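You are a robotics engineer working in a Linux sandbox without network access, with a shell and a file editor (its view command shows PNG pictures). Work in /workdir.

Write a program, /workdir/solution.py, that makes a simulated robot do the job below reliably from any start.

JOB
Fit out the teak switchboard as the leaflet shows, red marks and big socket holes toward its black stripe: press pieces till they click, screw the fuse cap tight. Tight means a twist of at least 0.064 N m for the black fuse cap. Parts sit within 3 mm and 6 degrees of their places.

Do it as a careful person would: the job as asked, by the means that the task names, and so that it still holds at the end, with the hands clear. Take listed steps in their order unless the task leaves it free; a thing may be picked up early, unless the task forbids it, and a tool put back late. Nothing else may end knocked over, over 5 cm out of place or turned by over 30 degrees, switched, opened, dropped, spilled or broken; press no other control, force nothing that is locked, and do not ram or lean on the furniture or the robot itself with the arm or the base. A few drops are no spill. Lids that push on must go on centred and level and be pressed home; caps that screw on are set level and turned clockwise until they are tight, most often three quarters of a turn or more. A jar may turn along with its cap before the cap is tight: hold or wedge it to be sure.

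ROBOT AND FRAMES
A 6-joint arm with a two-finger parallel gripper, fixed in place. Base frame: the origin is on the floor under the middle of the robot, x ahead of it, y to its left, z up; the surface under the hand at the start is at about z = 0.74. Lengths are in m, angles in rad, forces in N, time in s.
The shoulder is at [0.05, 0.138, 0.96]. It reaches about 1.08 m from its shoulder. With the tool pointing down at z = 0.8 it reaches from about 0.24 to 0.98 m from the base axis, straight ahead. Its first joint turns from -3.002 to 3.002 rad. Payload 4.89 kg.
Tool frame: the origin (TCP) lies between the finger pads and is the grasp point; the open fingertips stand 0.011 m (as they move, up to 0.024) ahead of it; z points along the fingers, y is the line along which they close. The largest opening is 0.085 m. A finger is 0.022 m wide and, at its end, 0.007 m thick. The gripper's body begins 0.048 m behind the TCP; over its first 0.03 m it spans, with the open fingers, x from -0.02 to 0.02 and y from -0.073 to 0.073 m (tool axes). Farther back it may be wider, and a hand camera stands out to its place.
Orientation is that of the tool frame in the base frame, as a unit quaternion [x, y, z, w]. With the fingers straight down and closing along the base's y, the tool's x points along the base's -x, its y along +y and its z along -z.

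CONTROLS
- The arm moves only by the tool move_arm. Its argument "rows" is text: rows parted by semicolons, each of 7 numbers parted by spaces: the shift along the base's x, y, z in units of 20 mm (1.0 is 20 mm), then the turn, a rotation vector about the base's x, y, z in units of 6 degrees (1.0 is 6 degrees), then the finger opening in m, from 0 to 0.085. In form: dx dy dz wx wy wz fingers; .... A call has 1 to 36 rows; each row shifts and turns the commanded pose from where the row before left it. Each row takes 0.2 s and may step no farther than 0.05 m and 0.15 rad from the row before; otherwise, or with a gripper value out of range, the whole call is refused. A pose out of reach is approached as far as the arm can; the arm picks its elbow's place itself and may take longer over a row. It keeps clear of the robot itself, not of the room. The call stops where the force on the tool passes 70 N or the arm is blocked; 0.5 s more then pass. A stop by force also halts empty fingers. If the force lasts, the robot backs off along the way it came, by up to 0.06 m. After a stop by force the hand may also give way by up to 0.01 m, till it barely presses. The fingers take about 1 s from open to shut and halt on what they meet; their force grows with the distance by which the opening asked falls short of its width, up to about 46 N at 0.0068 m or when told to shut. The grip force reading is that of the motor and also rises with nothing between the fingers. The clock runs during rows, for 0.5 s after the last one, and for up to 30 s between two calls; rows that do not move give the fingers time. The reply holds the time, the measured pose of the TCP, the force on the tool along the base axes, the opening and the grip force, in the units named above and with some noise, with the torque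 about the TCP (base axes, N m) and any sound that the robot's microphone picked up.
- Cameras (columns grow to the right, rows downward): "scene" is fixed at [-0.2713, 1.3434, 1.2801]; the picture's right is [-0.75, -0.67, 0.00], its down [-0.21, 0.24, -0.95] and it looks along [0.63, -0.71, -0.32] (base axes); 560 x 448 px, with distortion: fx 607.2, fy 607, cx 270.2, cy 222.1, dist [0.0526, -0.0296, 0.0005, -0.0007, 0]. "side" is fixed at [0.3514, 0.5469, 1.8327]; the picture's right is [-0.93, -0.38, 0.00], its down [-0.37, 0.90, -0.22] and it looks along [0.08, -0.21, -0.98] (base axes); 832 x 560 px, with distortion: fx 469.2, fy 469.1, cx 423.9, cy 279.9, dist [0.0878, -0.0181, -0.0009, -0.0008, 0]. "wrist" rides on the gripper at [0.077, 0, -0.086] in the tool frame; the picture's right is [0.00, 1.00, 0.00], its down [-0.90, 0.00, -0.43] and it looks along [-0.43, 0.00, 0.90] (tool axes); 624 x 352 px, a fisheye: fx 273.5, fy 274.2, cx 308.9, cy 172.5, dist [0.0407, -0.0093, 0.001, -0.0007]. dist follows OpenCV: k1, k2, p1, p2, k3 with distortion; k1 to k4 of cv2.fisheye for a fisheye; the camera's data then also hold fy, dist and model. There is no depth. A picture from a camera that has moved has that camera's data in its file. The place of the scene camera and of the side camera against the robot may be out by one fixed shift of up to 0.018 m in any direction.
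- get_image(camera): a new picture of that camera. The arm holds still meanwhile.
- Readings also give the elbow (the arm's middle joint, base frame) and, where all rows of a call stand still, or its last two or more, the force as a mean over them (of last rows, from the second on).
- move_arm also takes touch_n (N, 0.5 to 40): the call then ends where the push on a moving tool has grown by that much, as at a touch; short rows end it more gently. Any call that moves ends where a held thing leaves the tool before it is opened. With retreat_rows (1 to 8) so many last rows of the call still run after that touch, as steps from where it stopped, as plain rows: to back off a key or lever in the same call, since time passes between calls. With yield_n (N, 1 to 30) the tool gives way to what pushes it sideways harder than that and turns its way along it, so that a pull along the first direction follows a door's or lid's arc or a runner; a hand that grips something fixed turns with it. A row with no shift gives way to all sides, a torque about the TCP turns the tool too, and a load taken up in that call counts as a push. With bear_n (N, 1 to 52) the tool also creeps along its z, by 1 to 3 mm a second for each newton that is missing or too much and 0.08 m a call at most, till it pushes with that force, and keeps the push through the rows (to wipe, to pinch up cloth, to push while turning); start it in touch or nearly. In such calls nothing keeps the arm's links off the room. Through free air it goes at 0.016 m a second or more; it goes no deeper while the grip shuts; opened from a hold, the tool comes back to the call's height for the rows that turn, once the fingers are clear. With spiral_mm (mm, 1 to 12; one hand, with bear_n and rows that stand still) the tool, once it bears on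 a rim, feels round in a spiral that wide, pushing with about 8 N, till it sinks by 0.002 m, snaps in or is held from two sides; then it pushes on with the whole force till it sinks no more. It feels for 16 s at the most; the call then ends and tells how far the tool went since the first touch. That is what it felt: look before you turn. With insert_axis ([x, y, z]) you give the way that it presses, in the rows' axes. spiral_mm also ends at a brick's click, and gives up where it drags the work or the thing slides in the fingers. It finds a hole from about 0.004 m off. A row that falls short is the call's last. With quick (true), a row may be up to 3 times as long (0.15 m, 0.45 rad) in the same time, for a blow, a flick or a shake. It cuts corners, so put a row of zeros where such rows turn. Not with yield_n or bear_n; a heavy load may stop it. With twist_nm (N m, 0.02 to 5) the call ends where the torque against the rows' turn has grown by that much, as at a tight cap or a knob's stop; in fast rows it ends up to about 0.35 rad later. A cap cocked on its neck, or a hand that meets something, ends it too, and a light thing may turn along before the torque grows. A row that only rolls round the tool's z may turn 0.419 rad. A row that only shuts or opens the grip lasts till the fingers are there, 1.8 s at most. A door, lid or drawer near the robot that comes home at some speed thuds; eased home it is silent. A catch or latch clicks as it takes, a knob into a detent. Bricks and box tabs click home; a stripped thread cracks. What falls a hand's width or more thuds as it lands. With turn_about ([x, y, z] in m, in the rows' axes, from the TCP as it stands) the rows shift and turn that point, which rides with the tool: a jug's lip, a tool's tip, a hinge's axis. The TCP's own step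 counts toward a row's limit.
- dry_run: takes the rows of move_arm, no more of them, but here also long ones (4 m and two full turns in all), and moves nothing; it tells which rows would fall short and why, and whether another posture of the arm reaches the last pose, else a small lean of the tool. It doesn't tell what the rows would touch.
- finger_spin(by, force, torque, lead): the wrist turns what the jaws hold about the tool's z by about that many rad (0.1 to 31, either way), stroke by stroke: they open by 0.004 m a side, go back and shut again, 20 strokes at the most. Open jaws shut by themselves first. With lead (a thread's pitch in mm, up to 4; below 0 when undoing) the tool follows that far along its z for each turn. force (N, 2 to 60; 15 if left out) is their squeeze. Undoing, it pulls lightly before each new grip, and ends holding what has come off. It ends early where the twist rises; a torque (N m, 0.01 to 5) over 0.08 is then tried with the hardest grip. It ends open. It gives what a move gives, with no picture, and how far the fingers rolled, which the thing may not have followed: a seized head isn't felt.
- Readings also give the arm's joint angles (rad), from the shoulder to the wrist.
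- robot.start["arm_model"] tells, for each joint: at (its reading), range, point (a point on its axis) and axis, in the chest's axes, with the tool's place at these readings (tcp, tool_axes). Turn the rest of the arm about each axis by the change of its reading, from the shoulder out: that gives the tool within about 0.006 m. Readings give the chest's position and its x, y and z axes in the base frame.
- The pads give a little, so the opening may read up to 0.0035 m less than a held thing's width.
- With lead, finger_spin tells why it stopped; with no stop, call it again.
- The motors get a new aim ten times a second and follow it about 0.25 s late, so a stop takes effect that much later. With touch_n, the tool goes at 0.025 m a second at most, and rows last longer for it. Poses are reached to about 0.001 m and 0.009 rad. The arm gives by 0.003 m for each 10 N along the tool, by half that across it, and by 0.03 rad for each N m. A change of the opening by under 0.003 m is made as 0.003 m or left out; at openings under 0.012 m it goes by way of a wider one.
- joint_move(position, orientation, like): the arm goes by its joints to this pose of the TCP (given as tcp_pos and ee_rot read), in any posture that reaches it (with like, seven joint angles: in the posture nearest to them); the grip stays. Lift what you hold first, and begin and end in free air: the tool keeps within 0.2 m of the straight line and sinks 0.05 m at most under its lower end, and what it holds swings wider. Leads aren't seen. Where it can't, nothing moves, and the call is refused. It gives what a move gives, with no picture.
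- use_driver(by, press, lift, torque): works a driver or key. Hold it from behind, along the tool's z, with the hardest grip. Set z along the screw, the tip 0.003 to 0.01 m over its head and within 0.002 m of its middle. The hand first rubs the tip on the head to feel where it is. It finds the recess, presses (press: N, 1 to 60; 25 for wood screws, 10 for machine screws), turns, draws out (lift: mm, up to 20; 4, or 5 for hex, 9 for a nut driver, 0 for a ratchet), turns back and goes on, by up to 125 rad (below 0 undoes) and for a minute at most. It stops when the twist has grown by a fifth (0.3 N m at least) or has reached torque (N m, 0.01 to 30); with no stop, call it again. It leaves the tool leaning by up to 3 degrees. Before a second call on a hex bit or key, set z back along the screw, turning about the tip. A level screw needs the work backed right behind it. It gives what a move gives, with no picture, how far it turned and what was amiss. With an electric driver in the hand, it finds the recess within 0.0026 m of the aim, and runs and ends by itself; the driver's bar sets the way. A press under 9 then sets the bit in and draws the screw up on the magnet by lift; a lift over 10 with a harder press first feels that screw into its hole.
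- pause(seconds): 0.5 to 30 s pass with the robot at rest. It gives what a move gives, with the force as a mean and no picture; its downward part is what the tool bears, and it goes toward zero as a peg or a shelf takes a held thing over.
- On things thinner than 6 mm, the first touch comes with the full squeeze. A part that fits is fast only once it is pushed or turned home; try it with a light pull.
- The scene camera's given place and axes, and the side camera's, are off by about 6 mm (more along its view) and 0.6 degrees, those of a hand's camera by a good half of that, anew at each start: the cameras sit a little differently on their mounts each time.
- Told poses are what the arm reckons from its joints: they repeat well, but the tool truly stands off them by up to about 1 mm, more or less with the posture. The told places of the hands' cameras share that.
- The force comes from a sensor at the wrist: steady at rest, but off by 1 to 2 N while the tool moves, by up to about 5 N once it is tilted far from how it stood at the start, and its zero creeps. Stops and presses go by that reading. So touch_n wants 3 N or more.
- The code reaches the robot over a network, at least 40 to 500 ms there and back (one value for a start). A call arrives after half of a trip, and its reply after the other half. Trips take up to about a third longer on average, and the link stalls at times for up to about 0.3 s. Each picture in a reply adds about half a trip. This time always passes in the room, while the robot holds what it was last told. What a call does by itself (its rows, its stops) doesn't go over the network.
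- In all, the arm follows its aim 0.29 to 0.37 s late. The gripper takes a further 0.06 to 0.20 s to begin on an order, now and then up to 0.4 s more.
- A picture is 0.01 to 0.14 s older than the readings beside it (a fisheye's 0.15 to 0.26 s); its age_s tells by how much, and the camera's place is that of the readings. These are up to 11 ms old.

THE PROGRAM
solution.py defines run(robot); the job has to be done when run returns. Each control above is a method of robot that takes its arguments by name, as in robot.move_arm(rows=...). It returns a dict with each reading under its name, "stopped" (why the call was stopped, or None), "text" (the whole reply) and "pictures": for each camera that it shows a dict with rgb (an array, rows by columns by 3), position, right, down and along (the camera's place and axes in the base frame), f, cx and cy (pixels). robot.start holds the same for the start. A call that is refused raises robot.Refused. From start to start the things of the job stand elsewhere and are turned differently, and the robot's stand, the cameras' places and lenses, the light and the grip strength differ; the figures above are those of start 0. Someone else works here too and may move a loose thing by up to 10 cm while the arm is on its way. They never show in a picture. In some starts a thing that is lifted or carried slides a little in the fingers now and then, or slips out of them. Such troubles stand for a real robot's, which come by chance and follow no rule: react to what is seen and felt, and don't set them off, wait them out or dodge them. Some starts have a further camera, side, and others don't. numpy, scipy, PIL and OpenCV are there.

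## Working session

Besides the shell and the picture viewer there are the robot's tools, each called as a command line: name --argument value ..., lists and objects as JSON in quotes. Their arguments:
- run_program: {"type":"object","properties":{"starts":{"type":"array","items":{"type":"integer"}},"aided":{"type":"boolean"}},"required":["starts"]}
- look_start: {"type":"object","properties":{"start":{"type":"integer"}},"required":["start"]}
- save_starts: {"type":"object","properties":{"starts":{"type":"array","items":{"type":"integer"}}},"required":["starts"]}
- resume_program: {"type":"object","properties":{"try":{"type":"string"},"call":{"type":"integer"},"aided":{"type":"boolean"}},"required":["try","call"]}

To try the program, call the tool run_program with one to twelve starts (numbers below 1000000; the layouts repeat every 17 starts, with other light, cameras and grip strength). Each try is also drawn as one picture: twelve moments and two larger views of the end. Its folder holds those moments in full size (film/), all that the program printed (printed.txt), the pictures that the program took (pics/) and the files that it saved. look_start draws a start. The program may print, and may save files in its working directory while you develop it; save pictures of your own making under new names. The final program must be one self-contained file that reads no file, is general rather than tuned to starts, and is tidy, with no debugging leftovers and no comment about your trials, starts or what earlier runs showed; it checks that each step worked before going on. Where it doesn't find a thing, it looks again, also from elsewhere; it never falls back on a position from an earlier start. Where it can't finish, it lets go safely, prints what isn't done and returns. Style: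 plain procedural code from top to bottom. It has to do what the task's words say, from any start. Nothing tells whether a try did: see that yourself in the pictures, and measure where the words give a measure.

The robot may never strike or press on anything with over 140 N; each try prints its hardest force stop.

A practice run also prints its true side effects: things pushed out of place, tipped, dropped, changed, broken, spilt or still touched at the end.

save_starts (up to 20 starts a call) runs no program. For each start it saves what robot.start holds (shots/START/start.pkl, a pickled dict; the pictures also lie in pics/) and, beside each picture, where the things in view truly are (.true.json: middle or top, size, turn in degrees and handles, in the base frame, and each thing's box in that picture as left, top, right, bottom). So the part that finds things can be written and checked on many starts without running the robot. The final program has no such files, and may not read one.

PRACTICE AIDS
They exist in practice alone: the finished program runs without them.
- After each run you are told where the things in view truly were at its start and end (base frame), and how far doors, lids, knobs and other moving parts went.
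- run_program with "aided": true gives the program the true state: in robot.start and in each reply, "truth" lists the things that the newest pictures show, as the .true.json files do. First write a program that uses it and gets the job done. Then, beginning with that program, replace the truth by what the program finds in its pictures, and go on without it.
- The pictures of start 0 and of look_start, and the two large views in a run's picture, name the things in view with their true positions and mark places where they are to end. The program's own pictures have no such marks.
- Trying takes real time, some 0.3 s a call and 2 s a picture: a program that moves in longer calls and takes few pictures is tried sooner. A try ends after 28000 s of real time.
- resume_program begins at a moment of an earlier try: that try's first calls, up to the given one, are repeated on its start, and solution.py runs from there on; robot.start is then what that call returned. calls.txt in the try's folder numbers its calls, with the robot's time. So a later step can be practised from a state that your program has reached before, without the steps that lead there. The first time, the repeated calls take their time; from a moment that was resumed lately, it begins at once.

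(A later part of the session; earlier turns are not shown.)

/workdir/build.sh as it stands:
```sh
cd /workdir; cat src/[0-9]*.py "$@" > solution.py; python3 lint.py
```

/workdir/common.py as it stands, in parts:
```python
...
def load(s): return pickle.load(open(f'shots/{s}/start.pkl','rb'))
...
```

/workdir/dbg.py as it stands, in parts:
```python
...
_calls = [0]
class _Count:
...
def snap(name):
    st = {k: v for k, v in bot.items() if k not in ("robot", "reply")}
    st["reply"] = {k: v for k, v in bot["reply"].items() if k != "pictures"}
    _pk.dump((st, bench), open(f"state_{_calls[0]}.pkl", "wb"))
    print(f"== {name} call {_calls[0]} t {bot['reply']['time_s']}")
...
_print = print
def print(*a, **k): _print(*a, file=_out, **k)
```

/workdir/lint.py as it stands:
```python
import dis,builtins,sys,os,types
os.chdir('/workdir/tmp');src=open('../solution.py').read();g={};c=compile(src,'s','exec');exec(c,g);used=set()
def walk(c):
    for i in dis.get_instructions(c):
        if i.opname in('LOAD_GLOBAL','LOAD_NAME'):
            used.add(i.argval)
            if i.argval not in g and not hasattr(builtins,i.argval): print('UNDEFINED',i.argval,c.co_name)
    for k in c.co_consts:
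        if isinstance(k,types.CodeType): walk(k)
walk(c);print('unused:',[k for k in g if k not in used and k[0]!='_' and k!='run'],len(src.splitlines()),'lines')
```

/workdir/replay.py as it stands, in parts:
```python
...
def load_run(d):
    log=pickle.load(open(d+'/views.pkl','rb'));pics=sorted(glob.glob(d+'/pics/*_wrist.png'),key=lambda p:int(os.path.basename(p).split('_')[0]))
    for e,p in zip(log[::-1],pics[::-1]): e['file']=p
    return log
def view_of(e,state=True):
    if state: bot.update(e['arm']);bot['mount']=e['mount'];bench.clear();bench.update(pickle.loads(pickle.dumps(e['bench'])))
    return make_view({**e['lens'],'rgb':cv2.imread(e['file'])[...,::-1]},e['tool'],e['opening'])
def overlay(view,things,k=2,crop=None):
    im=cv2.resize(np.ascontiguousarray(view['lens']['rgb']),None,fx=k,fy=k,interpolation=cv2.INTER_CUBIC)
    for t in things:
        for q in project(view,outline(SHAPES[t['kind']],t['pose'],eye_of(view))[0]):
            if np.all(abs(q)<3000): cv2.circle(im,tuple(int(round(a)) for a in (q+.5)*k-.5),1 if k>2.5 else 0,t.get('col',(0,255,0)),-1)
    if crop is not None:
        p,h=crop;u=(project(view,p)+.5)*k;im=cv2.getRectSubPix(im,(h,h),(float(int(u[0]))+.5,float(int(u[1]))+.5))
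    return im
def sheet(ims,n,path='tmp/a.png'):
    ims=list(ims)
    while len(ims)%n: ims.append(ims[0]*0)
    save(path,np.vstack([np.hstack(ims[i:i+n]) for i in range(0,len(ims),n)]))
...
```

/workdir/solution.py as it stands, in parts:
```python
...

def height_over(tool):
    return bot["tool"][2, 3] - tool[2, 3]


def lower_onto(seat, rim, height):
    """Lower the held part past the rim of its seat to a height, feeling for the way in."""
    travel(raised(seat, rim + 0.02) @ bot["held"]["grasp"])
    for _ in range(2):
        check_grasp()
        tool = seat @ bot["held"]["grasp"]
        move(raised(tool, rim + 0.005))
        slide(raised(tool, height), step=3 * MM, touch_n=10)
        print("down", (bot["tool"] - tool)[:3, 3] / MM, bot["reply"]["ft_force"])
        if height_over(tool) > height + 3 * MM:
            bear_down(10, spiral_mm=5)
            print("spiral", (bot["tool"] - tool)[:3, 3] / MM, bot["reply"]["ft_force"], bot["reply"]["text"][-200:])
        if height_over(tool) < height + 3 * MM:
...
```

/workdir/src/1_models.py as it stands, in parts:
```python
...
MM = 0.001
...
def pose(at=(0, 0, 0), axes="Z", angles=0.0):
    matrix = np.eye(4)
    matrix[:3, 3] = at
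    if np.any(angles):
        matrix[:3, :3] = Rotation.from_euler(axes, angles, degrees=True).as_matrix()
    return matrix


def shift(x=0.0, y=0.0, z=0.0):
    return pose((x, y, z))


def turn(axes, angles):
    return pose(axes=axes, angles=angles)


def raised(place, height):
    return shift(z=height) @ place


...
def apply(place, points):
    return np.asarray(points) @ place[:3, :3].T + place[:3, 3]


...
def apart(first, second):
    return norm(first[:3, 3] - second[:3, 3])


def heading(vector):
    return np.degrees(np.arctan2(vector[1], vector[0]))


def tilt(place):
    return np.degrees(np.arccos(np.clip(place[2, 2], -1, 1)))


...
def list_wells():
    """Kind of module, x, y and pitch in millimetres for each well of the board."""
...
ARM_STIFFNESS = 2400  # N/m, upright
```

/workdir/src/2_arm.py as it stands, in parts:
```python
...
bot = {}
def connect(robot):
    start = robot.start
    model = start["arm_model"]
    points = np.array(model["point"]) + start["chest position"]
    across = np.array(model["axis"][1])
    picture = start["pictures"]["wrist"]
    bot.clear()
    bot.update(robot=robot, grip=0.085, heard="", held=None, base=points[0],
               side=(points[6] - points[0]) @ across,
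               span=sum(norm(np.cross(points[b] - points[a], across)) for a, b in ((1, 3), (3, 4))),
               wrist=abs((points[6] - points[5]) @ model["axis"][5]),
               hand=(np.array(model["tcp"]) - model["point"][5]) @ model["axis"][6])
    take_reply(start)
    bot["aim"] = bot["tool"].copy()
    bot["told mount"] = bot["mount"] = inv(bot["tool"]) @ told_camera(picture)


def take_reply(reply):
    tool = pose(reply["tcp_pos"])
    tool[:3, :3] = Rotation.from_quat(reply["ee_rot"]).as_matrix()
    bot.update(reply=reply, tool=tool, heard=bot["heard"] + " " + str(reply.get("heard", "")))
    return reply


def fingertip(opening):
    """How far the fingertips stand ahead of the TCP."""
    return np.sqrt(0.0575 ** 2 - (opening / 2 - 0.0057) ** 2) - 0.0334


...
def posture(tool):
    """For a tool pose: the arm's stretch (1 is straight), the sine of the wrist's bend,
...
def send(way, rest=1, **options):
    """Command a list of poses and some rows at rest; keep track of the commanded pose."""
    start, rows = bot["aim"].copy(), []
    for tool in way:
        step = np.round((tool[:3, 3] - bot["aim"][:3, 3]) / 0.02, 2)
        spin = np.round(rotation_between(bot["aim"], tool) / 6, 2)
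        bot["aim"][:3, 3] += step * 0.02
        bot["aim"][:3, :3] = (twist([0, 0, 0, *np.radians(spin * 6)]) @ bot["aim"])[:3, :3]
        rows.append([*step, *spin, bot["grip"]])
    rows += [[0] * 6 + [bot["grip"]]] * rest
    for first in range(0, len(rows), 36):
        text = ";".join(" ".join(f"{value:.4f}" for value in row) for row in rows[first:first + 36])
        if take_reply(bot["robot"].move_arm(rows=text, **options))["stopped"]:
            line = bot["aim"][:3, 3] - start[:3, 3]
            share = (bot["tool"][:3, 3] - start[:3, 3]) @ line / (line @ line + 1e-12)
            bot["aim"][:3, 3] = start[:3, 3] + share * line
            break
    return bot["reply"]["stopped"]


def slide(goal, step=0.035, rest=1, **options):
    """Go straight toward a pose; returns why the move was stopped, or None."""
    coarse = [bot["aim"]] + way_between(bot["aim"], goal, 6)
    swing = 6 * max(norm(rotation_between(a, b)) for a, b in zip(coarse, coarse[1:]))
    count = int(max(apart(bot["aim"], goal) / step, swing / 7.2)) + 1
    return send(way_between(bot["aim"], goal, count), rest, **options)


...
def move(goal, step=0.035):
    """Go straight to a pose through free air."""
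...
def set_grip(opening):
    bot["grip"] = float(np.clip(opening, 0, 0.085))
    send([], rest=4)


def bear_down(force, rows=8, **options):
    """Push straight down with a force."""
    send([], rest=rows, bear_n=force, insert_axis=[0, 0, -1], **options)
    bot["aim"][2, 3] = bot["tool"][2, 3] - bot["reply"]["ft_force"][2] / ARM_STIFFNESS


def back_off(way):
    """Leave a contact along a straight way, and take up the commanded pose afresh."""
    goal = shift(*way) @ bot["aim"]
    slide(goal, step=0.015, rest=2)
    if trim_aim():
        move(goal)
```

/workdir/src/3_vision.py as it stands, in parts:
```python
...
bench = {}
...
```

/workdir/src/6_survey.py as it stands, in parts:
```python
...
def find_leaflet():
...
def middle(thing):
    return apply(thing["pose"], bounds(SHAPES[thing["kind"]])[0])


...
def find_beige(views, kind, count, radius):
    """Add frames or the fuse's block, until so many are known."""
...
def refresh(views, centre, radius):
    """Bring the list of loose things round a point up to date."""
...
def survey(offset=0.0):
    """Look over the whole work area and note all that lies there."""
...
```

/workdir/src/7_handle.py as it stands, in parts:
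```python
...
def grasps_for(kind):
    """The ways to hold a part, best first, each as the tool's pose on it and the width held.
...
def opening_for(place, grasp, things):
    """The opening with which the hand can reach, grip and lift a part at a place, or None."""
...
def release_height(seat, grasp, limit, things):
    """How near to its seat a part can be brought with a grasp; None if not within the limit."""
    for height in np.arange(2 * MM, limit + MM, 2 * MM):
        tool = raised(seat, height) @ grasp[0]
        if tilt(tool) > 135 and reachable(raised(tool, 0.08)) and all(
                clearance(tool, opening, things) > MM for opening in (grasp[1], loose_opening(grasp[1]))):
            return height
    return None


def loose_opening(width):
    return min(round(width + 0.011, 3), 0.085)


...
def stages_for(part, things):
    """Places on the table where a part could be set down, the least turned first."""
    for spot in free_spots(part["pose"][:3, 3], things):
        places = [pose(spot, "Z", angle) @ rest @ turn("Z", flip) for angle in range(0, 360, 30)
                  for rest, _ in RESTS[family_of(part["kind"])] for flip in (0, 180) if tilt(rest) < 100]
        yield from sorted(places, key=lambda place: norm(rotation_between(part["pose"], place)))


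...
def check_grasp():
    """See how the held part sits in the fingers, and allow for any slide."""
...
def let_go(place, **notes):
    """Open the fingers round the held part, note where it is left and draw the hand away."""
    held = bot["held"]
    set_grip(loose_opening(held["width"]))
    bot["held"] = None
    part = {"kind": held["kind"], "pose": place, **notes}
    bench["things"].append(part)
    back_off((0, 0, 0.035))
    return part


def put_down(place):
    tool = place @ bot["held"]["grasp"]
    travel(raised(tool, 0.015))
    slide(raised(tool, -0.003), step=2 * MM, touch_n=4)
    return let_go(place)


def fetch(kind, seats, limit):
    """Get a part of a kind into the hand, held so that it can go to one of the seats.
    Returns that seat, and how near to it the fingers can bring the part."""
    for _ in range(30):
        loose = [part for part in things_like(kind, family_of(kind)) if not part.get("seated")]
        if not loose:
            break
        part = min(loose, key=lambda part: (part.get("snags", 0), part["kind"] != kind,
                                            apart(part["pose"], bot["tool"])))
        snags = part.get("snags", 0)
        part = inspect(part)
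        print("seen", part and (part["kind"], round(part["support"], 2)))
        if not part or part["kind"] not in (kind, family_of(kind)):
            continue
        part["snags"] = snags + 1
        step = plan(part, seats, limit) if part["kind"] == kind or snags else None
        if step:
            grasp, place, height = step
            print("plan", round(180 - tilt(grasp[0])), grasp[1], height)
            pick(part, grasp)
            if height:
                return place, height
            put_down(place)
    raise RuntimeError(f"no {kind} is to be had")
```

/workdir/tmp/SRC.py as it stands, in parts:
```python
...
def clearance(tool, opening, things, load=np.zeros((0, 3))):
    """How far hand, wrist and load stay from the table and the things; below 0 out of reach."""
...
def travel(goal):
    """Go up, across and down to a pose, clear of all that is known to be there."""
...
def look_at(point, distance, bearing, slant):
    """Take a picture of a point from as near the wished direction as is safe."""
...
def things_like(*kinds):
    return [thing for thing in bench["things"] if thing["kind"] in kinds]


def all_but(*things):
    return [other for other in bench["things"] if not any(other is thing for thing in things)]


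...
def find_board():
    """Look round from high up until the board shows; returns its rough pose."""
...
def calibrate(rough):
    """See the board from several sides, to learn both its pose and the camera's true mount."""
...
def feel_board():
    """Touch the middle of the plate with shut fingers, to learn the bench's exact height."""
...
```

resume_program --try "011_start0" --call 207

```text
start 0: the program ran to its end; ended at 477 s after 22 calls; force stops 0; side effects: none; picture: runs/012_start0/film.png
truly, at the start (base frame, m): cartridge fuse middle [0.47, 0.68, 0.756], turned -90.0 degrees; socket module middle [0.571, 0.189, 0.756], turned -130.0 degrees; socket module middle [0.405, 0.123, 0.756], turned -12.0 degrees; rocker switch module middle [0.817, 0.125, 0.752], turned 64.0 degrees; rocker switch module middle [0.553, 0.057, 0.752], turned -161.0 degrees; rocker switch module middle [0.422, 0.367, 0.752], turned -120.0 degrees; rocker switch module middle [0.434, 0.207, 0.752], turned 137.0 degrees; rocker switch module middle [0.577, -0.055, 0.752], turned 74.0 degrees; rocker switch module middle [0.397, 0.044, 0.752], turned -10.0 degrees; fan regulator middle [0.399, 0.292, 0.761], turned 76.0 degrees; blue bell push middle [0.459, 0.27, 0.752], turned -175.0 degrees; blank module middle [0.681, 0.165, 0.752], turned -83.0 degrees; red pilot lamp middle [0.687, 0.027, 0.752], turned -166.0 degrees; fuse holder middle [0.467, -0.017, 0.752], turned -118.0 degrees; beige cover frame middle [0.705, 0.705, 0.757], turned -90.0 degrees; beige cover frame middle [0.591, 0.726, 0.757], turned -89.0 degrees
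truly, at the end (base frame, m): cartridge fuse middle [0.47, 0.68, 0.756], turned -90.0 degrees; socket module middle [0.643, 0.335, 0.781], turned -90.0 degrees; socket module middle [0.643, 0.41, 0.781], turned -90.0 degrees; rocker switch module middle [0.817, 0.125, 0.752], turned 64.0 degrees; rocker switch module middle [0.553, 0.057, 0.752], turned -161.0 degrees; rocker switch module middle [0.643, 0.373, 0.79], turned -90.0 degrees; rocker switch module middle [0.434, 0.207, 0.752], turned 137.0 degrees; rocker switch module middle [0.643, 0.448, 0.783], turned -90.0 degrees; rocker switch module middle [0.397, 0.044, 0.752], turned -10.0 degrees; fan regulator middle [0.399, 0.292, 0.761], turned 76.0 degrees; blue bell push middle [0.459, 0.27, 0.752], turned -175.0 degrees; blank module middle [0.681, 0.165, 0.752], turned -83.0 degrees; red pilot lamp middle [0.687, 0.027, 0.752], turned -166.0 degrees; fuse holder middle [0.467, -0.017, 0.752], turned -118.0 degrees; beige cover frame middle [0.705, 0.705, 0.757], turned -90.0 degrees; beige cover frame middle [0.591, 0.726, 0.757], turned -89.0 degrees
```

```bash
cd /workdir; d=$(ls -d runs/* | tail -1); cat $d/log.txt | cut -c1-150; python3 - $d <<'E'
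import sys,glob,cv2,numpy as np
f=sorted(glob.glob(sys.argv[1]+'/pics/*wrist.png'))[-2:]
cv2.imwrite('tmp/a.png',np.hstack([cv2.resize(cv2.imread(x)[70:290,190:430],None,fx=2.6,fy=2.6,interpolation=cv2.INTER_CUBIC) for x in f]))
E
```

```text
free [ 0.17 -0.11 24.8 ] [0.21 0.2  0.08] F [ 0.2  0.1 -0.9] T [-24.29  99.61  41.22]
20 [ 0.07  0.16 19.7 ] [0.36 0.2  0.02] F [ 0.65  0.06 -0.5 ] T [-12.36 101.57  20.68]
17 [-0.13  0.08 16.9 ] [0.26 0.2  0.23] F [ 0.65 -0.16 -0.48] T [ -4.11 109.42   8.12]
15 [-0.27  0.02 15.12] [0.31 0.31 0.13] F [-0.52  0.    0.02] T [ 10.03 101.61   9.97]
13 [-0.37  0.22 14.42] [0.31 0.31 0.13] F [-0.3  -0.37  2.62] T [ 23.07 139.95  -4.16]
11 [-0.32  0.02 13.65] [0.31 0.46 0.13] F [-0.09 -0.64  5.37] T [-18.9  105.43  22.66]
9 [-0.16  0.12 10.22] [0.28 0.28 0.05] F [-0.52 -0.06  4.29] T [-48.    94.79  49.33]
7 [-0.37  0.32  7.92] [0.31 0.31 0.13] F [-0.41  0.37  3.79] T [-79.32  95.58  74.3 ]
(1, 0) [-0.32  0.23  7.85] [ 0.26  0.46 -0.02] F [-3.82  1.11  2.87] T [-90.22 111.62  53.26]
(-1, 0) [-0.48  0.29  7.77] [0.21 0.05 0.08] F [2.18 0.01 3.2 ] T [-109.48   94.51   89.59]
(0, 1) [-0.4   0.3   7.74] [0.18 0.38 0.  ] F [-1.63 -0.93  3.2 ] T [-103.62   58.81   39.82]
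(0, -1) [-0.32  0.2   7.69] [0.18 0.17 0.  ] F [-1.86  3.19  2.2 ] T [-57.42 163.83  56.52]
(2, 0) [-0.37  0.27  7.72] [0.1  0.31 0.03] F [-4.1   1.64  2.56] T [-84.48 108.11  49.63]
(-2, 0) [-0.64  0.3   7.65] [-0.05 -0.05  0.09] F [ 3.28 -0.31  3.08] T [-80.37 176.51  65.48]
(0, 0) [-0.51  0.31  7.58] [-0.08  0.13  0.01] F [0.56 0.43 2.75] T [-100.8   184.68   64.61]
```

View /workdir/tmp/a.png

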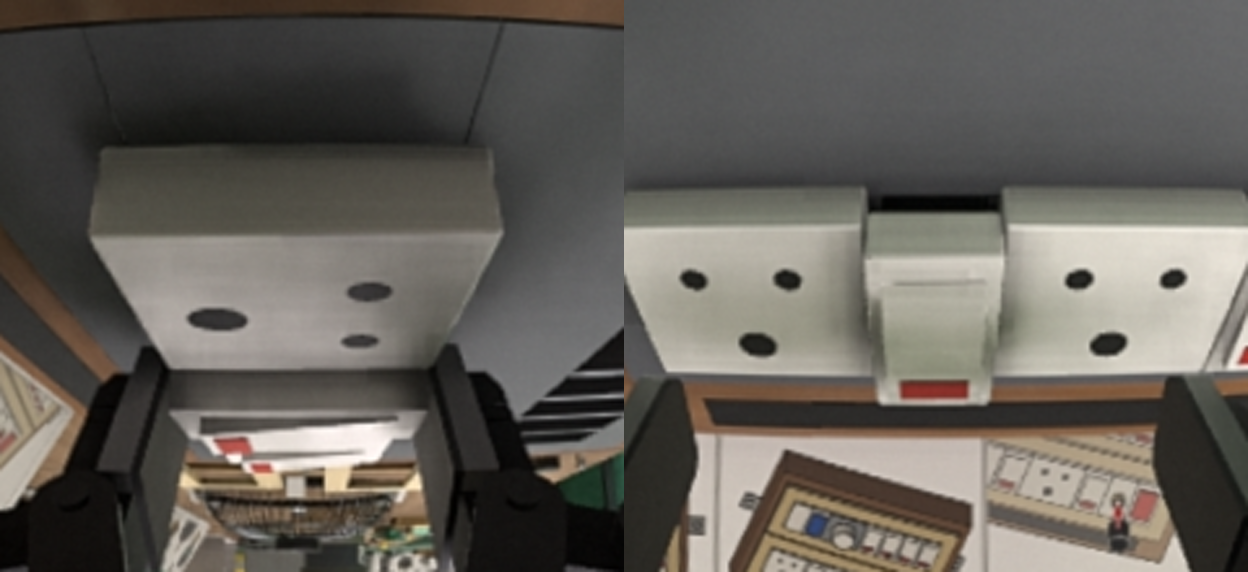

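```bash
cd /workdir
python3 - <<'E'
s=open('src/2_arm.py').read()
a=s.index('        if take_reply(bot["robot"].move_arm');b=s.index('def slide(')
s=s[:a]+'''        stopped = take_reply(bot["robot"].move_arm(rows=text, **options))["stopped"]
        if stopped and "touch_n" in options:
            line = bot["aim"][:3, 3] - start[:3, 3]
            share = (bot["tool"][:3, 3] - start[:3, 3]) @ line / (line @ line + 1e-12)
            bot["aim"][:3, 3] = start[:3, 3] + share * line
        elif stopped:
            bot["aim"] = bot["tool"].copy()
        check_hold()
        if stopped:
            return stopped
    return None


def check_hold():
    """Notice if the held part has slipped out, and note where that happened."""
    held, reply = bot["held"], bot["reply"]
    if held and ("left the tool" in str(reply["stopped"]) or reply["width"] < held["width"] - 4.5 * MM):
        bot.update(held=None, lost={"kind": held["kind"], "pose": bot["tool"] @ inv(held["grasp"])})
        raise RuntimeError(f"the {held['kind']} slipped out of the fingers")


'''+s[b:]
s=s.replace('held=None, base','held=None, lost=None, base')
s=s.replace('''def back_off(''','''def height_over(tool):
    return bot["tool"][2, 3] - tool[2, 3]


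def push_down(goal, force):
    """Push down step by step until a pose's height or a force is reached, or something clicks."""
    clicks = bot["heard"].count("snap")
    for _ in range(10):
        step = min(height_over(goal), (force - bot["reply"]["ft_force"][2]) / ARM_STIFFNESS, 6 * MM)
        if step < 0.8 * MM or bot["heard"].count("snap") > clicks:
            return
        if slide(raised(bot["aim"], -step), step=2 * MM, rest=2):
            return


def back_off(''')
open('src/2_arm.py','w').write(s)
s=open('src/7_handle.py').read()
s=s.replace('''    held = bot["held"]
    set_grip(loose_opening(held["width"]))
    bot["held"] = None
''','''    held, bot["held"] = bot["held"], None
    set_grip(loose_opening(held["width"]))
''').replace('np.arange(2 * MM, limit + MM, 2 * MM)','np.arange(2 * MM, limit + MM / 2, MM)')
s=s.replace('''        if not loose:
            break
''','''        if not loose:
            survey(bench.get("surveys", 0) % 3 * 0.03 - 0.03)
            bench["surveys"] = bench.get("surveys", 0) + 1
            break
''')
open('src/7_handle.py','w').write(s)
E
cat > src/8_job.py <<'E'


# ---------------------------------------------------------------- the job

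def lower_onto(seat, rim, height, force):
    """Lower the held part past the rim of its seat to a height, feeling for the way in."""
    travel(raised(seat, rim + 0.02) @ bot["held"]["grasp"])
    for _ in range(2):
        check_grasp()
        tool = seat @ bot["held"]["grasp"]
        move(raised(tool, rim + 0.005))
        slide(raised(tool, height), step=3 * MM, touch_n=8)
        print("down", (bot["tool"] - tool)[:3, 3] / MM, bot["reply"]["ft_force"])
        if height_over(tool) > rim - 3 * MM:
            bear_down(10, spiral_mm=5)
            print("spiral", (bot["tool"] - tool)[:3, 3] / MM, bot["reply"]["ft_force"], bot["reply"]["text"][-200:])
        if height_over(tool) < rim - 2 * MM:
            push_down(raised(tool, height), force)
            print("push", (bot["tool"] - tool)[:3, 3] / MM, bot["reply"]["ft_force"])
        if height_over(tool) < height + 3 * MM:
            return
        back_off((0, 0, 0.03))
    raise RuntimeError(f"the {bot['held']['kind']} does not go in")


def press(top, opening):
    """Press with the fingertips on a part whose top is to end at a pose, until it clicks."""
    tools = [top @ pose((0, 0, fingertip(opening)), "ZY", (flip, 180)) for flip in (0, 180)]
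    roll = posture(bot["tool"])[2]
    tool = min(filter(reachable, tools), key=lambda tool: abs(posture(tool)[2] - roll))
    bot["grip"] = opening
    move(raised(tool, 0.03))
    slide(raised(tool, -0.002), touch_n=6)
    print("touch", (bot["tool"] - tool)[:3, 3] / MM, bot["heard"].split())
    if height_over(tool) < 0.015:
        push_down(raised(tool, -0.004), 58)
        print("press", (bot["tool"] - tool)[:3, 3] / MM, bot["reply"]["ft_force"], bot["heard"].split())
    proud = height_over(tool)
    back_off((0, 0, 0.03 + tool[2, 3] - bot["aim"][2, 3]))
    return proud


def fit_module(kind, x, y):
    seat = bench["board"] @ shift(x * MM, y * MM)
    part = next((part for part in things_like(kind) if apart(part["pose"], seat) < 0.015), None)
    bot["heard"] = ""
    if not part:
        seats = [seat] if kind in ("rocker", "socket") else [seat, seat @ turn("Z", 180)]
        seat, height = fetch(kind, seats, 0.01)
        lower_onto(seat, 0.02, height, 20)
        part = let_go(seat)
    proud = press(raised(seat, 0.012), 0.037)
    if "snap" not in bot["heard"] or abs(proud) > 1.5 * MM:
        raise RuntimeError(f"the {kind} did not click home")
    part["seated"] = True


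def recover():
    """After a setback, empty the hand and look for what has gone astray."""
    back_off((0, 0, 0.03))
    if bot["held"]:
        held = {**bot["held"], "pose": bot["tool"] @ inv(bot["held"]["grasp"])}
        put_down(next(stage for stage in stages_for(held, bench["things"])
                      if opening_for(stage, (held["grasp"], held["width"]), bench["things"])))
    if bot["lost"]:
        point = np.array([*bot["lost"]["pose"][:2, 3], bench["table"][2, 3] + 0.05])
        bot["lost"] = None
        views = [look_at(point + step * bench["table"][:3, 1], 0.27, heading(bench["table"][:3, 1]), 15)
                 for step in (-0.05, 0.05)]
        find_beige(views, "frame", 2, 0.12)
        refresh(views, point, 0.25)
E
cat > e3.py <<'E'
def persist(f,*a):
    for i in range(4):
        try:
            if i: recover()
            return f(*a)
        except RuntimeError as e:
            print('ERR',e,bot['reply']['time_s'],_calls[0],apply(inv(bench['table']),bot['tool'][:3,3])*1e3);_print('ERR',e)
    raise RuntimeError('gave up')
def run(robot):
    connect(_Count(robot))
    calibrate(find_board());feel_board();find_leaflet();survey()
    print([t['kind'][:2] for t in bench['things']])
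    try:
      for kind in ("socket","rocker","regulator","blank","bell","holder","lamp"):
        for k,x,y,_ in list_wells():
            if k==kind:
                snap(kind);persist(fit_module,k,x,y)
    except RuntimeError as e: _print(e)
    snap('end')
E
sh build.sh dbg.py e3.py
```

```text
unused: [] 1289 lines
```

run_program --starts '[0,3]'

```text
start 0: the program ran to its end; ended at 3371 s after 1321 calls; force stops 0; side effects: none; picture: runs/013_start0/film.png
truly, at the start (base frame, m): cartridge fuse middle [0.47, 0.68, 0.756], turned -90.0 degrees; socket module middle [0.571, 0.189, 0.756], turned -130.0 degrees; socket module middle [0.405, 0.123, 0.756], turned -12.0 degrees; rocker switch module middle [0.817, 0.125, 0.752], turned 64.0 degrees; rocker switch module middle [0.553, 0.057, 0.752], turned -161.0 degrees; rocker switch module middle [0.422, 0.367, 0.752], turned -120.0 degrees; rocker switch module middle [0.434, 0.207, 0.752], turned 137.0 degrees; rocker switch module middle [0.577, -0.055, 0.752], turned 74.0 degrees; rocker switch module middle [0.397, 0.044, 0.752], turned -10.0 degrees; fan regulator middle [0.399, 0.292, 0.761], turned 76.0 degrees; blue bell push middle [0.459, 0.27, 0.752], turned -175.0 degrees; blank module middle [0.681, 0.165, 0.752], turned -83.0 degrees; red pilot lamp middle [0.687, 0.027, 0.752], turned -166.0 degrees; fuse holder middle [0.467, -0.017, 0.752], turned -118.0 degrees; beige cover frame middle [0.705, 0.705, 0.757], turned -90.0 degrees; beige cover frame middle [0.591, 0.726, 0.757], turned -89.0 degrees
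truly, at the end (base frame, m): cartridge fuse middle [0.47, 0.68, 0.756], turned -90.0 degrees; socket module middle [0.643, 0.335, 0.781], turned -90.0 degrees; socket module middle [0.643, 0.41, 0.781], turned -90.0 degrees; rocker switch module middle [0.817, 0.125, 0.752], turned 64.0 degrees; rocker switch module middle [0.557, 0.473, 0.783], turned -90.0 degrees; rocker switch module middle [0.643, 0.373, 0.783], turned -90.0 degrees; rocker switch module middle [0.557, 0.498, 0.783], turned -90.0 degrees; rocker switch module middle [0.643, 0.448, 0.783], turned -90.0 degrees; rocker switch module middle [0.557, 0.447, 0.783], turned -90.0 degrees; fan regulator middle [0.399, 0.292, 0.761], turned 76.0 degrees; blue bell push middle [0.459, 0.27, 0.752], turned -175.0 degrees; blank module middle [0.681, 0.165, 0.752], turned -83.0 degrees; red pilot lamp middle [0.687, 0.027, 0.752], turned -166.0 degrees; fuse holder middle [0.467, -0.017, 0.752], turned -118.0 degrees; beige cover frame middle [0.705, 0.705, 0.757], turned -90.0 degrees; beige cover frame middle [0.591, 0.726, 0.757], turned -89.0 degrees
ERR no rocker is to be had
ERR no rocker is to be had
ERR no rocker is to be had
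ERR no rocker is to be had
gave up

start 3: the program ran to its end; ended at 1370 s after 802 calls; force stops 1, the hardest at 70 N; side effects: none; picture: runs/013_start3/film.png
truly, at the start (base frame, m): cartridge fuse middle [0.52, 0.58, 0.756], turned -90.0 degrees; socket module middle [0.721, -0.213, 0.756], turned 36.0 degrees; socket module middle [0.616, -0.017, 0.756], turned 150.0 degrees; rocker switch module middle [0.816, 0.059, 0.752], turned 7.0 degrees; rocker switch module middle [0.783, -0.007, 0.752], turned -104.0 degrees; rocker switch module middle [0.448, 0.308, 0.752], turned 24.0 degrees; rocker switch module middle [0.474, 0.143, 0.752], turned -171.0 degrees; rocker switch module middle [0.482, -0.081, 0.752], turned -130.0 degrees; rocker switch module middle [0.697, -0.084, 0.752], turned -7.0 degrees; fan regulator middle [0.523, -0.196, 0.761], turned -119.0 degrees; blue bell push middle [0.593, 0.13, 0.752], turned 149.0 degrees; blank module middle [0.629, -0.139, 0.752], turned 57.0 degrees; red pilot lamp middle [0.81, 0.24, 0.752], turned -82.0 degrees; fuse holder middle [0.671, 0.112, 0.752], turned -27.0 degrees; beige cover frame middle [0.787, 0.619, 0.752], turned -93.0 degrees; beige cover frame middle [0.652, 0.626, 0.757], turned -92.0 degrees
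truly, at the end (base frame, m): cartridge fuse middle [0.52, 0.58, 0.756], turned -90.0 degrees; socket module middle [0.693, 0.235, 0.781], turned -90.0 degrees; socket module middle [0.693, 0.31, 0.781], turned -90.0 degrees; rocker switch module middle [0.693, 0.348, 0.783], turned -90.0 degrees; rocker switch module middle [0.607, 0.373, 0.783], turned -90.0 degrees; rocker switch module middle [0.607, 0.323, 0.783], turned -90.0 degrees; rocker switch module middle [0.693, 0.273, 0.783], turned -90.0 degrees; rocker switch module middle [0.607, 0.398, 0.783], turned -90.0 degrees; rocker switch module middle [0.607, 0.348, 0.783], turned -90.0 degrees; fan regulator middle [0.607, 0.285, 0.787], turned 90.0 degrees; blue bell push middle [0.607, 0.248, 0.783], turned -90.0 degrees; blank module middle [0.607, 0.223, 0.781], turned 90.0 degrees; red pilot lamp middle [0.693, 0.398, 0.783], turned -90.0 degrees; fuse holder middle [0.693, 0.373, 0.785], turned 90.0 degrees; beige cover frame middle [0.787, 0.619, 0.752], turned -93.0 degrees; beige cover frame middle [0.652, 0.626, 0.757], turned -92.0 degrees
ERR the rocker does not go in
ERR the rocker is no longer where it was
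ERR the rocker does not go in
ERR the rocker does not go in
ERR the rocker does not go in
ERR the rocker is no longer where it was
ERR the rocker is no longer where it was
ERR the blank does not go in
```

```bash
cd /workdir; for d in runs/013*; do grep -E '^(==|plan|ERR|hand|press|spiral)' $d/log.txt | cut -c1-90 | tr '\n' '|' | sed 's/==/\n/g; s/  */ /g'; done
```

```text
 socket call 51 t 83.2|plan 0 0.045 0.002|hand 0.9 [ 0.63 0. -0.8 ] [ 0.18 -0.25 -0.05]|press [-0.04 -0.29 0.26] [-7.1, -1.9, 31.2] ['snap']|
 socket call 87 t 177.0|plan 0 0.045 0.002|hand 0.81 [-0.92 -0.04 -1.11] [-0.24 -0.49 -0.1 ]|press [ 0.43 -0.49 0.16] [-10.0, -4.7, 42.3] ['snap']|
 rocker call 117 t 236.0|plan 33 0.045 0.007|hand 0.78 [ 0.02 0.02 -0.25] [ 0.04 -0.69 0. ]|press [-0.27 -0.59 0.86] [-2.3, -1.5, 12.9] ['snap']|
 rocker call 164 t 340.5|plan 83 0.045 None|plan 40 0.045 0.009000000000000001|hand 0.69 [ 0.11 -0.02 -0.07] [0.2 0.45 0.06]|press [ 0.7 -0.29 -0.04] [-0.9, -2.3, 19.1] ['snap']|
 rocker call 217 t 457.0|plan 33 0.045 0.002|hand 0.9 [ 0.21 -0.01 0.6 ] [0.12 0.85 0.06]|press [0.38 0.13 0.26] [-3.3, -2.2, 16.4] ['snap']|
 rocker call 257 t 537.7|plan 33 0.045 0.002|hand 0.76 [-0.15 -0.02 -0.02] [0.1 0.8 0.02]|press [ 0.4 -0.27 -0.04] [-3.8, -2.9, 19.6] ['snap']|
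 rocker call 292 t 614.5|plan 110 0.045 None|plan 33 0.045 0.002|hand 0.81 [ 0.31 -0. 0.58] [ 0.07 1.88 -0.01]|press [0.53 0.73 0.66] [-1.4, -0.6, 15.2] ['snap']|
 rocker call 361 t 762.9|ERR no rocker is to be had 1406.2 601 [293.86 190.23 123.52]|ERR no rocker is to be had 2056.3 841 [294.26 190.13 124.32]|ERR no rocker is to be had 2703.3 1081 [294.56 190.43 123.42]|ERR no rocker is to be had 3369.9 1321 [294.36 190.43 124.12]|
 end call 1321 t 3369.9|
 socket call 53 t 68.6|plan 0 0.045 0.002|hand 0.83 [-0.63 -0.18 -1.03] [-0.02 -0.14 -0.26]|press [-0.21 -0.41 -0.04] [-9.1, -2.1, 30.9] ['snap']|
 socket call 81 t 132.4|plan 0 0.045 0.002|hand 0.88 [ 0.35 0.06 -0.26] [ 0.17 -0.65 -0.19]|press [-0.37 -0.71 -0.04] [-8.4, -1.2, 30.9] ['snap']|
 rocker call 110 t 183.6|plan 40 0.045 0.009000000000000001|hand 0.95 [-1.39 0. 0.18] [ 0. 1.65 -0.04]|spiral [-0.36 -2.88 13.06] [1.7, -2.0, 1.6] on: [0.0001, 0.0, 0.96]|hand 0.95 [-1.81 0.08 -0.92] [-0.04 2.75 -0.09]|spiral [-0.56 -2.58 13.56] [0.2, -2.5, 1.4] on: [0.0001, 0.0, 0.96]|ERR the rocker does not go in 249.7 150 [-23.39 42.44 100.02]|plan 0 0.045 0.002|hand 0.99 [-1.15 -0.07 -0.37] [-0.09 1.13 -0.12]|press [ 1.12 0.69 -0.04] [-6.6, -1.5, 25.0] ['snap']|
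 rocker call 193 t 323.3|plan 33 0.045 0.007|hand 0.74 [-0.15 -0.09 -0.49] [ 0.06 -0.94 0. ]|press [ 0.06 -0.31 0.16] [-6.7, -1.5, 24.2] ['snap']|
 rocker call 241 t 410.4|plan 83 0.045 None|plan 33 0.045 0.002|ERR the rocker is no longer where it was 461.4 274 [ 24.3 -219.17 52.62]|plan 33 0.045 0.002|hand 0.88 [-0.3 -0.08 -0.17] [ 0.11 1.23 -0.01]|press [0.42 0.83 0.16] [-4.1, -1.2, 17.5] ['snap']|
 rocker call 307 t 521.6|plan 33 0.045 0.002|hand 0.82 [-0.5 -0.17 -0.23] [-0.14 1.87 -0.03]|hand 0.77 [-0.59 -0.19 0.02] [-0.1 2.94 -0.06]|ERR the rocker does not go in 580.3 341 [-52.73 -43.21 92.82]|plan 0 0.045 0.002|hand 0.81 [-0.59 -0.1 -1.11] [-0.08 0.14 0.08]|hand 0.79 [-0.41 -0.12 -0.77] [-0.05 -0.02 0.1 ]|ERR the rocker does not go in 644.4 382 [-62.63 -43.33 95.32]|plan 0 0.045 0.002|hand 0.77 [ 0.05 -0.07 -1.32] [-0.14 -0.39 0.11]|hand 0.78 [ 0.3 -0.11 -0.92] [ 0.02 -0.57 0.1 ]|ERR the rocker does not go in 710.0 424 [-62.63 -42.63 94.92]|plan 0 0.045 0.002|hand 0.81 [-0.17 -0.1 -0.75] [-0.26 -0.24 -0.05]|press [2.07 0.13 0.36] [-2.5, -1.7, 24.5] ['snap']|
 rocker call 464 t 776.9|plan 33 0.045 0.002|hand 1.0 [-0.29 0.07 -1.03] [-0.04 0.92 0.1 ]|press [ 0.32 0.03 -0.04] [-4.3, -1.4, 20.7] ['snap']|
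 rocker call 498 t 834.9|plan 33 0.045 0.002|ERR the rocker is no longer where it was 868.3 518 [ 24.8 -219.37 52.92]|plan 33 0.045 0.002|ERR the rocker is no longer where it was 887.7 531 [ 24.6 -219.77 52.92]|plan 33 0.045 0.002|hand 0.98 [ 0.18 0.03 -0.81] [-0.03 0.68 -0.3 ]|press [0.76 0.73 0.06] [-4.7, -1.6, 22.1] ['snap']|
 regulator call 565 t 944.7|plan 0 0.045 0.002|hand 0.74 [-0.85 -0.03 -0.29] [-0.03 0.1 -0.19]|press [0.33 0.63 0.06] [-8.7, -2.5, 33.6] ['snap']|
 blank call 594 t 996.2|plan 33 0.045 0.002|hand 0.72 [-1.43 -0.06 -0.63] [0.18 0.26 0.03]|hand 0.7 [-1.25 -0.05 -0.57] [0.15 0.21 0.02]|ERR the blank does not go in 1052.9 626 [ 97.67 -43.13 94.22]|plan 0 0.045 0.002|hand 0.91 [-0.63 -0.13 -0.87] [-0.17 -1.91 -0.17]|press [ 0.35 -0.67 -0.24] [-4.9, -2.4, 28.8] ['snap']|
 bell call 665 t 1120.8|plan 33 0.045 0.007|hand 0.92 [-0.35 -0.11 -0.7 ] [ 0. -0.82 -0.05]|press [ 0.6 -0.27 0.86] [-4.8, -0.7, 15.8] ['snap']|
 holder call 697 t 1176.6|plan 83 0.045 None|plan 40 0.045 0.003|hand 0.93 [ 0.6 -0.24 -0.7 ] [ 0.18 0.86 -0.23]|press [ 1.17 -0.31 0.26] [0.1, -0.2, 3.5] ['snap']|
 lamp call 753 t 1278.3|plan 83 0.045 None|plan 33 0.045 0.007|hand 0.88 [-0.42 -0.09 -0.25] [-0.08 0.65 -0.08]|press [ 0.42 -0.01 0.06] [-5.2, -2.6, 19.7] ['snap']|
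 end call 802 t 1370.0|
```

```bash
cd /workdir; for d in runs/013*; do ls -l --time-style=+%T $d/state_* | awk '{print $6}' | sort | sed -n '1p;$p' | tr '\n' ' '; done; echo; sed -n '/rocker call 361/,$p' runs/013_start0/log.txt | head -4;  grep -B9 'does not go in' runs/013_start3/log.txt | grep -E '^(down|push|spiral|ERR)' | cut -c1-70; grep -B1 'no longer' runs/013_start3/log.txt | grep pre; grep -B3 '3.5\] ' runs/013_start3/log.txt | tail -4; grep -h ^push runs/013_start0/log.txt; grep -h ^pre\  runs/013*/log.txt | cut -d' ' -f2 | tr '\n' ' '
```

```text
09:56:42 10:42:35 09:56:31 10:10:51 
== rocker call 361 t 762.9
seen ('rocker', 0.86)
seen ('rocker', 0.9)
seen ('rocker', 0.86)
push [-0.16 -3.18 12.96] [-2.9, -1.2, 19.3]
down [ 0.74  0.12 19.86] [-0.4, -2.2, 0.4]
spiral [-0.56 -2.58 13.56] [0.2, -2.5, 1.4] on: [0.0001, 0.0, 0.96]
push [-0.36 -2.78 13.36] [-2.8, -2.0, 18.9]
ERR the rocker does not go in 249.7 150 [-23.39  42.44 100.02]
down [ 0.19 -0.02 12.84] [-0.2, -2.3, -1.0]
push [ 0.09 -0.32  5.34] [-5.5, -2.0, 20.7]
down [ 0.19 -0.12 13.14] [-0.5, -1.2, 0.3]
push [-0.01 -0.32  5.44] [-6.0, -2.1, 19.2]
ERR the rocker does not go in 580.3 341 [-52.73 -43.21  92.82]
down [-0.13  0.03 12.63] [-0.3, 0.2, -0.2]
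push [0.07 0.13 5.73] [-6.3, -2.0, 20.1]
down [ 0.27  0.43 13.13] [-0.9, -0.4, 1.3]
push [0.17 0.33 5.43] [-5.1, -1.6, 19.9]
ERR the rocker does not go in 644.4 382 [-62.63 -43.33  95.32]
down [ 0.17  0.63 10.63] [0.0, 0.9, -4.2]
push [-0.03  0.73  5.33] [-3.9, 1.2, 19.6]
down [ 0.17  0.93 11.93] [-0.1, 0.4, -1.5]
push [0.07 0.63 5.13] [-3.0, 0.3, 19.9]
ERR the rocker does not go in 710.0 424 [-62.63 -42.63  94.92]
down [ 0.17 -0.42 13.34] [-0.5, -2.2, 1.3]
push [ 0.17 -0.62  5.84] [-5.1, -0.4, 18.6]
down [ 0.07 -0.22 13.14] [0.1, -1.6, 0.5]
push [ 0.27 -1.12  5.24] [-5.1, -0.2, 19.3]
ERR the blank does not go in 1052.9 626 [ 97.67 -43.13  94.22]
pre 0.81 [3.05 0.09 0.12]
pre 0.81 [2.84 0.09 0.11]
pre 0.82 [ 2.95 -0.04  0.11]
down [ 0.15 -0.64 12.16] [-1.8, 0.3, 1.0]
push [-0.15 -0.14  5.86] [-6.4, -3.3, 19.8]
touch [ 0.37 -0.11  5.86] []
press [ 1.17 -0.31  0.26] [0.1, -0.2, 3.5] ['snap']
push [-0.14  0.01  2.03] [0.5, 0.9, 0.1]
push [0.03 0.31 2.23] [0.1, -0.4, 0.0]
push [0.14 0.56 7.34] [-0.5, -0.7, 4.6]
push [0.21 0.64 9.06] [-0.7, -0.3, 2.5]
push [0.39 0.58 4.44] [-3.5, -1.8, 18.5]
push [0.31 0.28 3.24] [-3.3, -0.5, 18.8]
push [0.04 0.68 4.54] [-4.2, 2.6, 19.1]
0.98 0.98 0.84 0.62 0.85 0.8 0.87 0.69 0.96 0.98 0.96 0.91 0.86 0.81 0.89 0.81 0.89 0.94 0.85 0.91 0.82 0.91 0.81 0.82 0.8 0.93 0.96 1.0 0.82 0.55 0.84 0.56 0.95 
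```

```bash
cd /workdir
cat >> replay.py <<'E'
def load_state(d,c):
    st,b=pickle.load(open(f'runs/{d}/state_{c}.pkl','rb'));bot.update(st);bench.clear();bench.update(b)
E
cat > t2.py <<'E'
from replay import *
load_state('013_start0',361)
p=min(things_like('narrow','rocker'),key=lambda t:norm(t['pose'][:2,3]-(.817,.125)))
print(inv(bench['table'])@p['pose']*1e3);L=things_like('leaflet')[0];print((inv(bench['table'])@L['pose'])[:3,3]*1e3)
for g in grasps_for('rocker'):
    t=p['pose']@g[0]
    if tilt(t)>118: print((g[1],round(180-tilt(t)),round(clearance(t,g[1],all_but(p))*1e3),round(posture(t)[2])),end=' ')
log=load_run('runs/013_start3');ims=[]
for i,e in enumerate(log):
    if e['who'][-1]=='pick' and abs(e['t']-868)<3:
        for q in log[i-2:i+1]:
            view_of(e);v=view_of(q,False);p=min(things_like('rocker'),key=lambda t:apart(t['pose'],e['tool']))
            ims.append(overlay(v,[p],3,(middle(p),400)))
for e in [e for e in log if e['who'][-1]=='check_grasp']:
    if abs(e['t']-222)<12 or abs(e['t']-1030)<6:
        v=view_of(e);lean=round(180-tilt(e['tool']));g=[g for g in grasps_for('blank') if abs(180-tilt(g[0])-lean)<2 and tilt(e['tool']@inv(g[0]))<3][0]
        p={'kind':'blank','pose':e['tool']@inv(g[0])};ims.append(overlay(v,[p],3,(middle(p),400)))
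sheet(ims[:6],3)
E
python3 t2.py
```

```text
[[-105.6 -426.2  898.4  287.1]
 [  52.2 -904.6 -423.   215.7]
 [ 993.     2.2  117.8   11.9]
 [   0.     0.     0.  1000. ]]
[ 53.1 160.    0. ]
(np.float64(0.045), 50, -2, 103) (np.float64(0.045), 50, -2, -77) (np.float64(0.045), 43, -3, 104) (np.float64(0.045), 43, -3, -76) (np.float64(0.045), 56, -1, 102) (np.float64(0.045), 56, -5, -78) (np.float64(0.045), 0, -22, 114) (np.float64(0.045), 0, -22, -66) (np.float64(0.045), 23, -8, 108) (np.float64(0.045), 23, -4, -72) (np.float64(0.045), 27, -38, 124) (np.float64(0.045), 27, -38, -56) (np.float64(0.045), 47, -82, 136) (np.float64(0.045), 47, -82, -44) (np.float64(0.0353), 7, -22, 27) (np.float64(0.0353), 7, -22, -153) 
```

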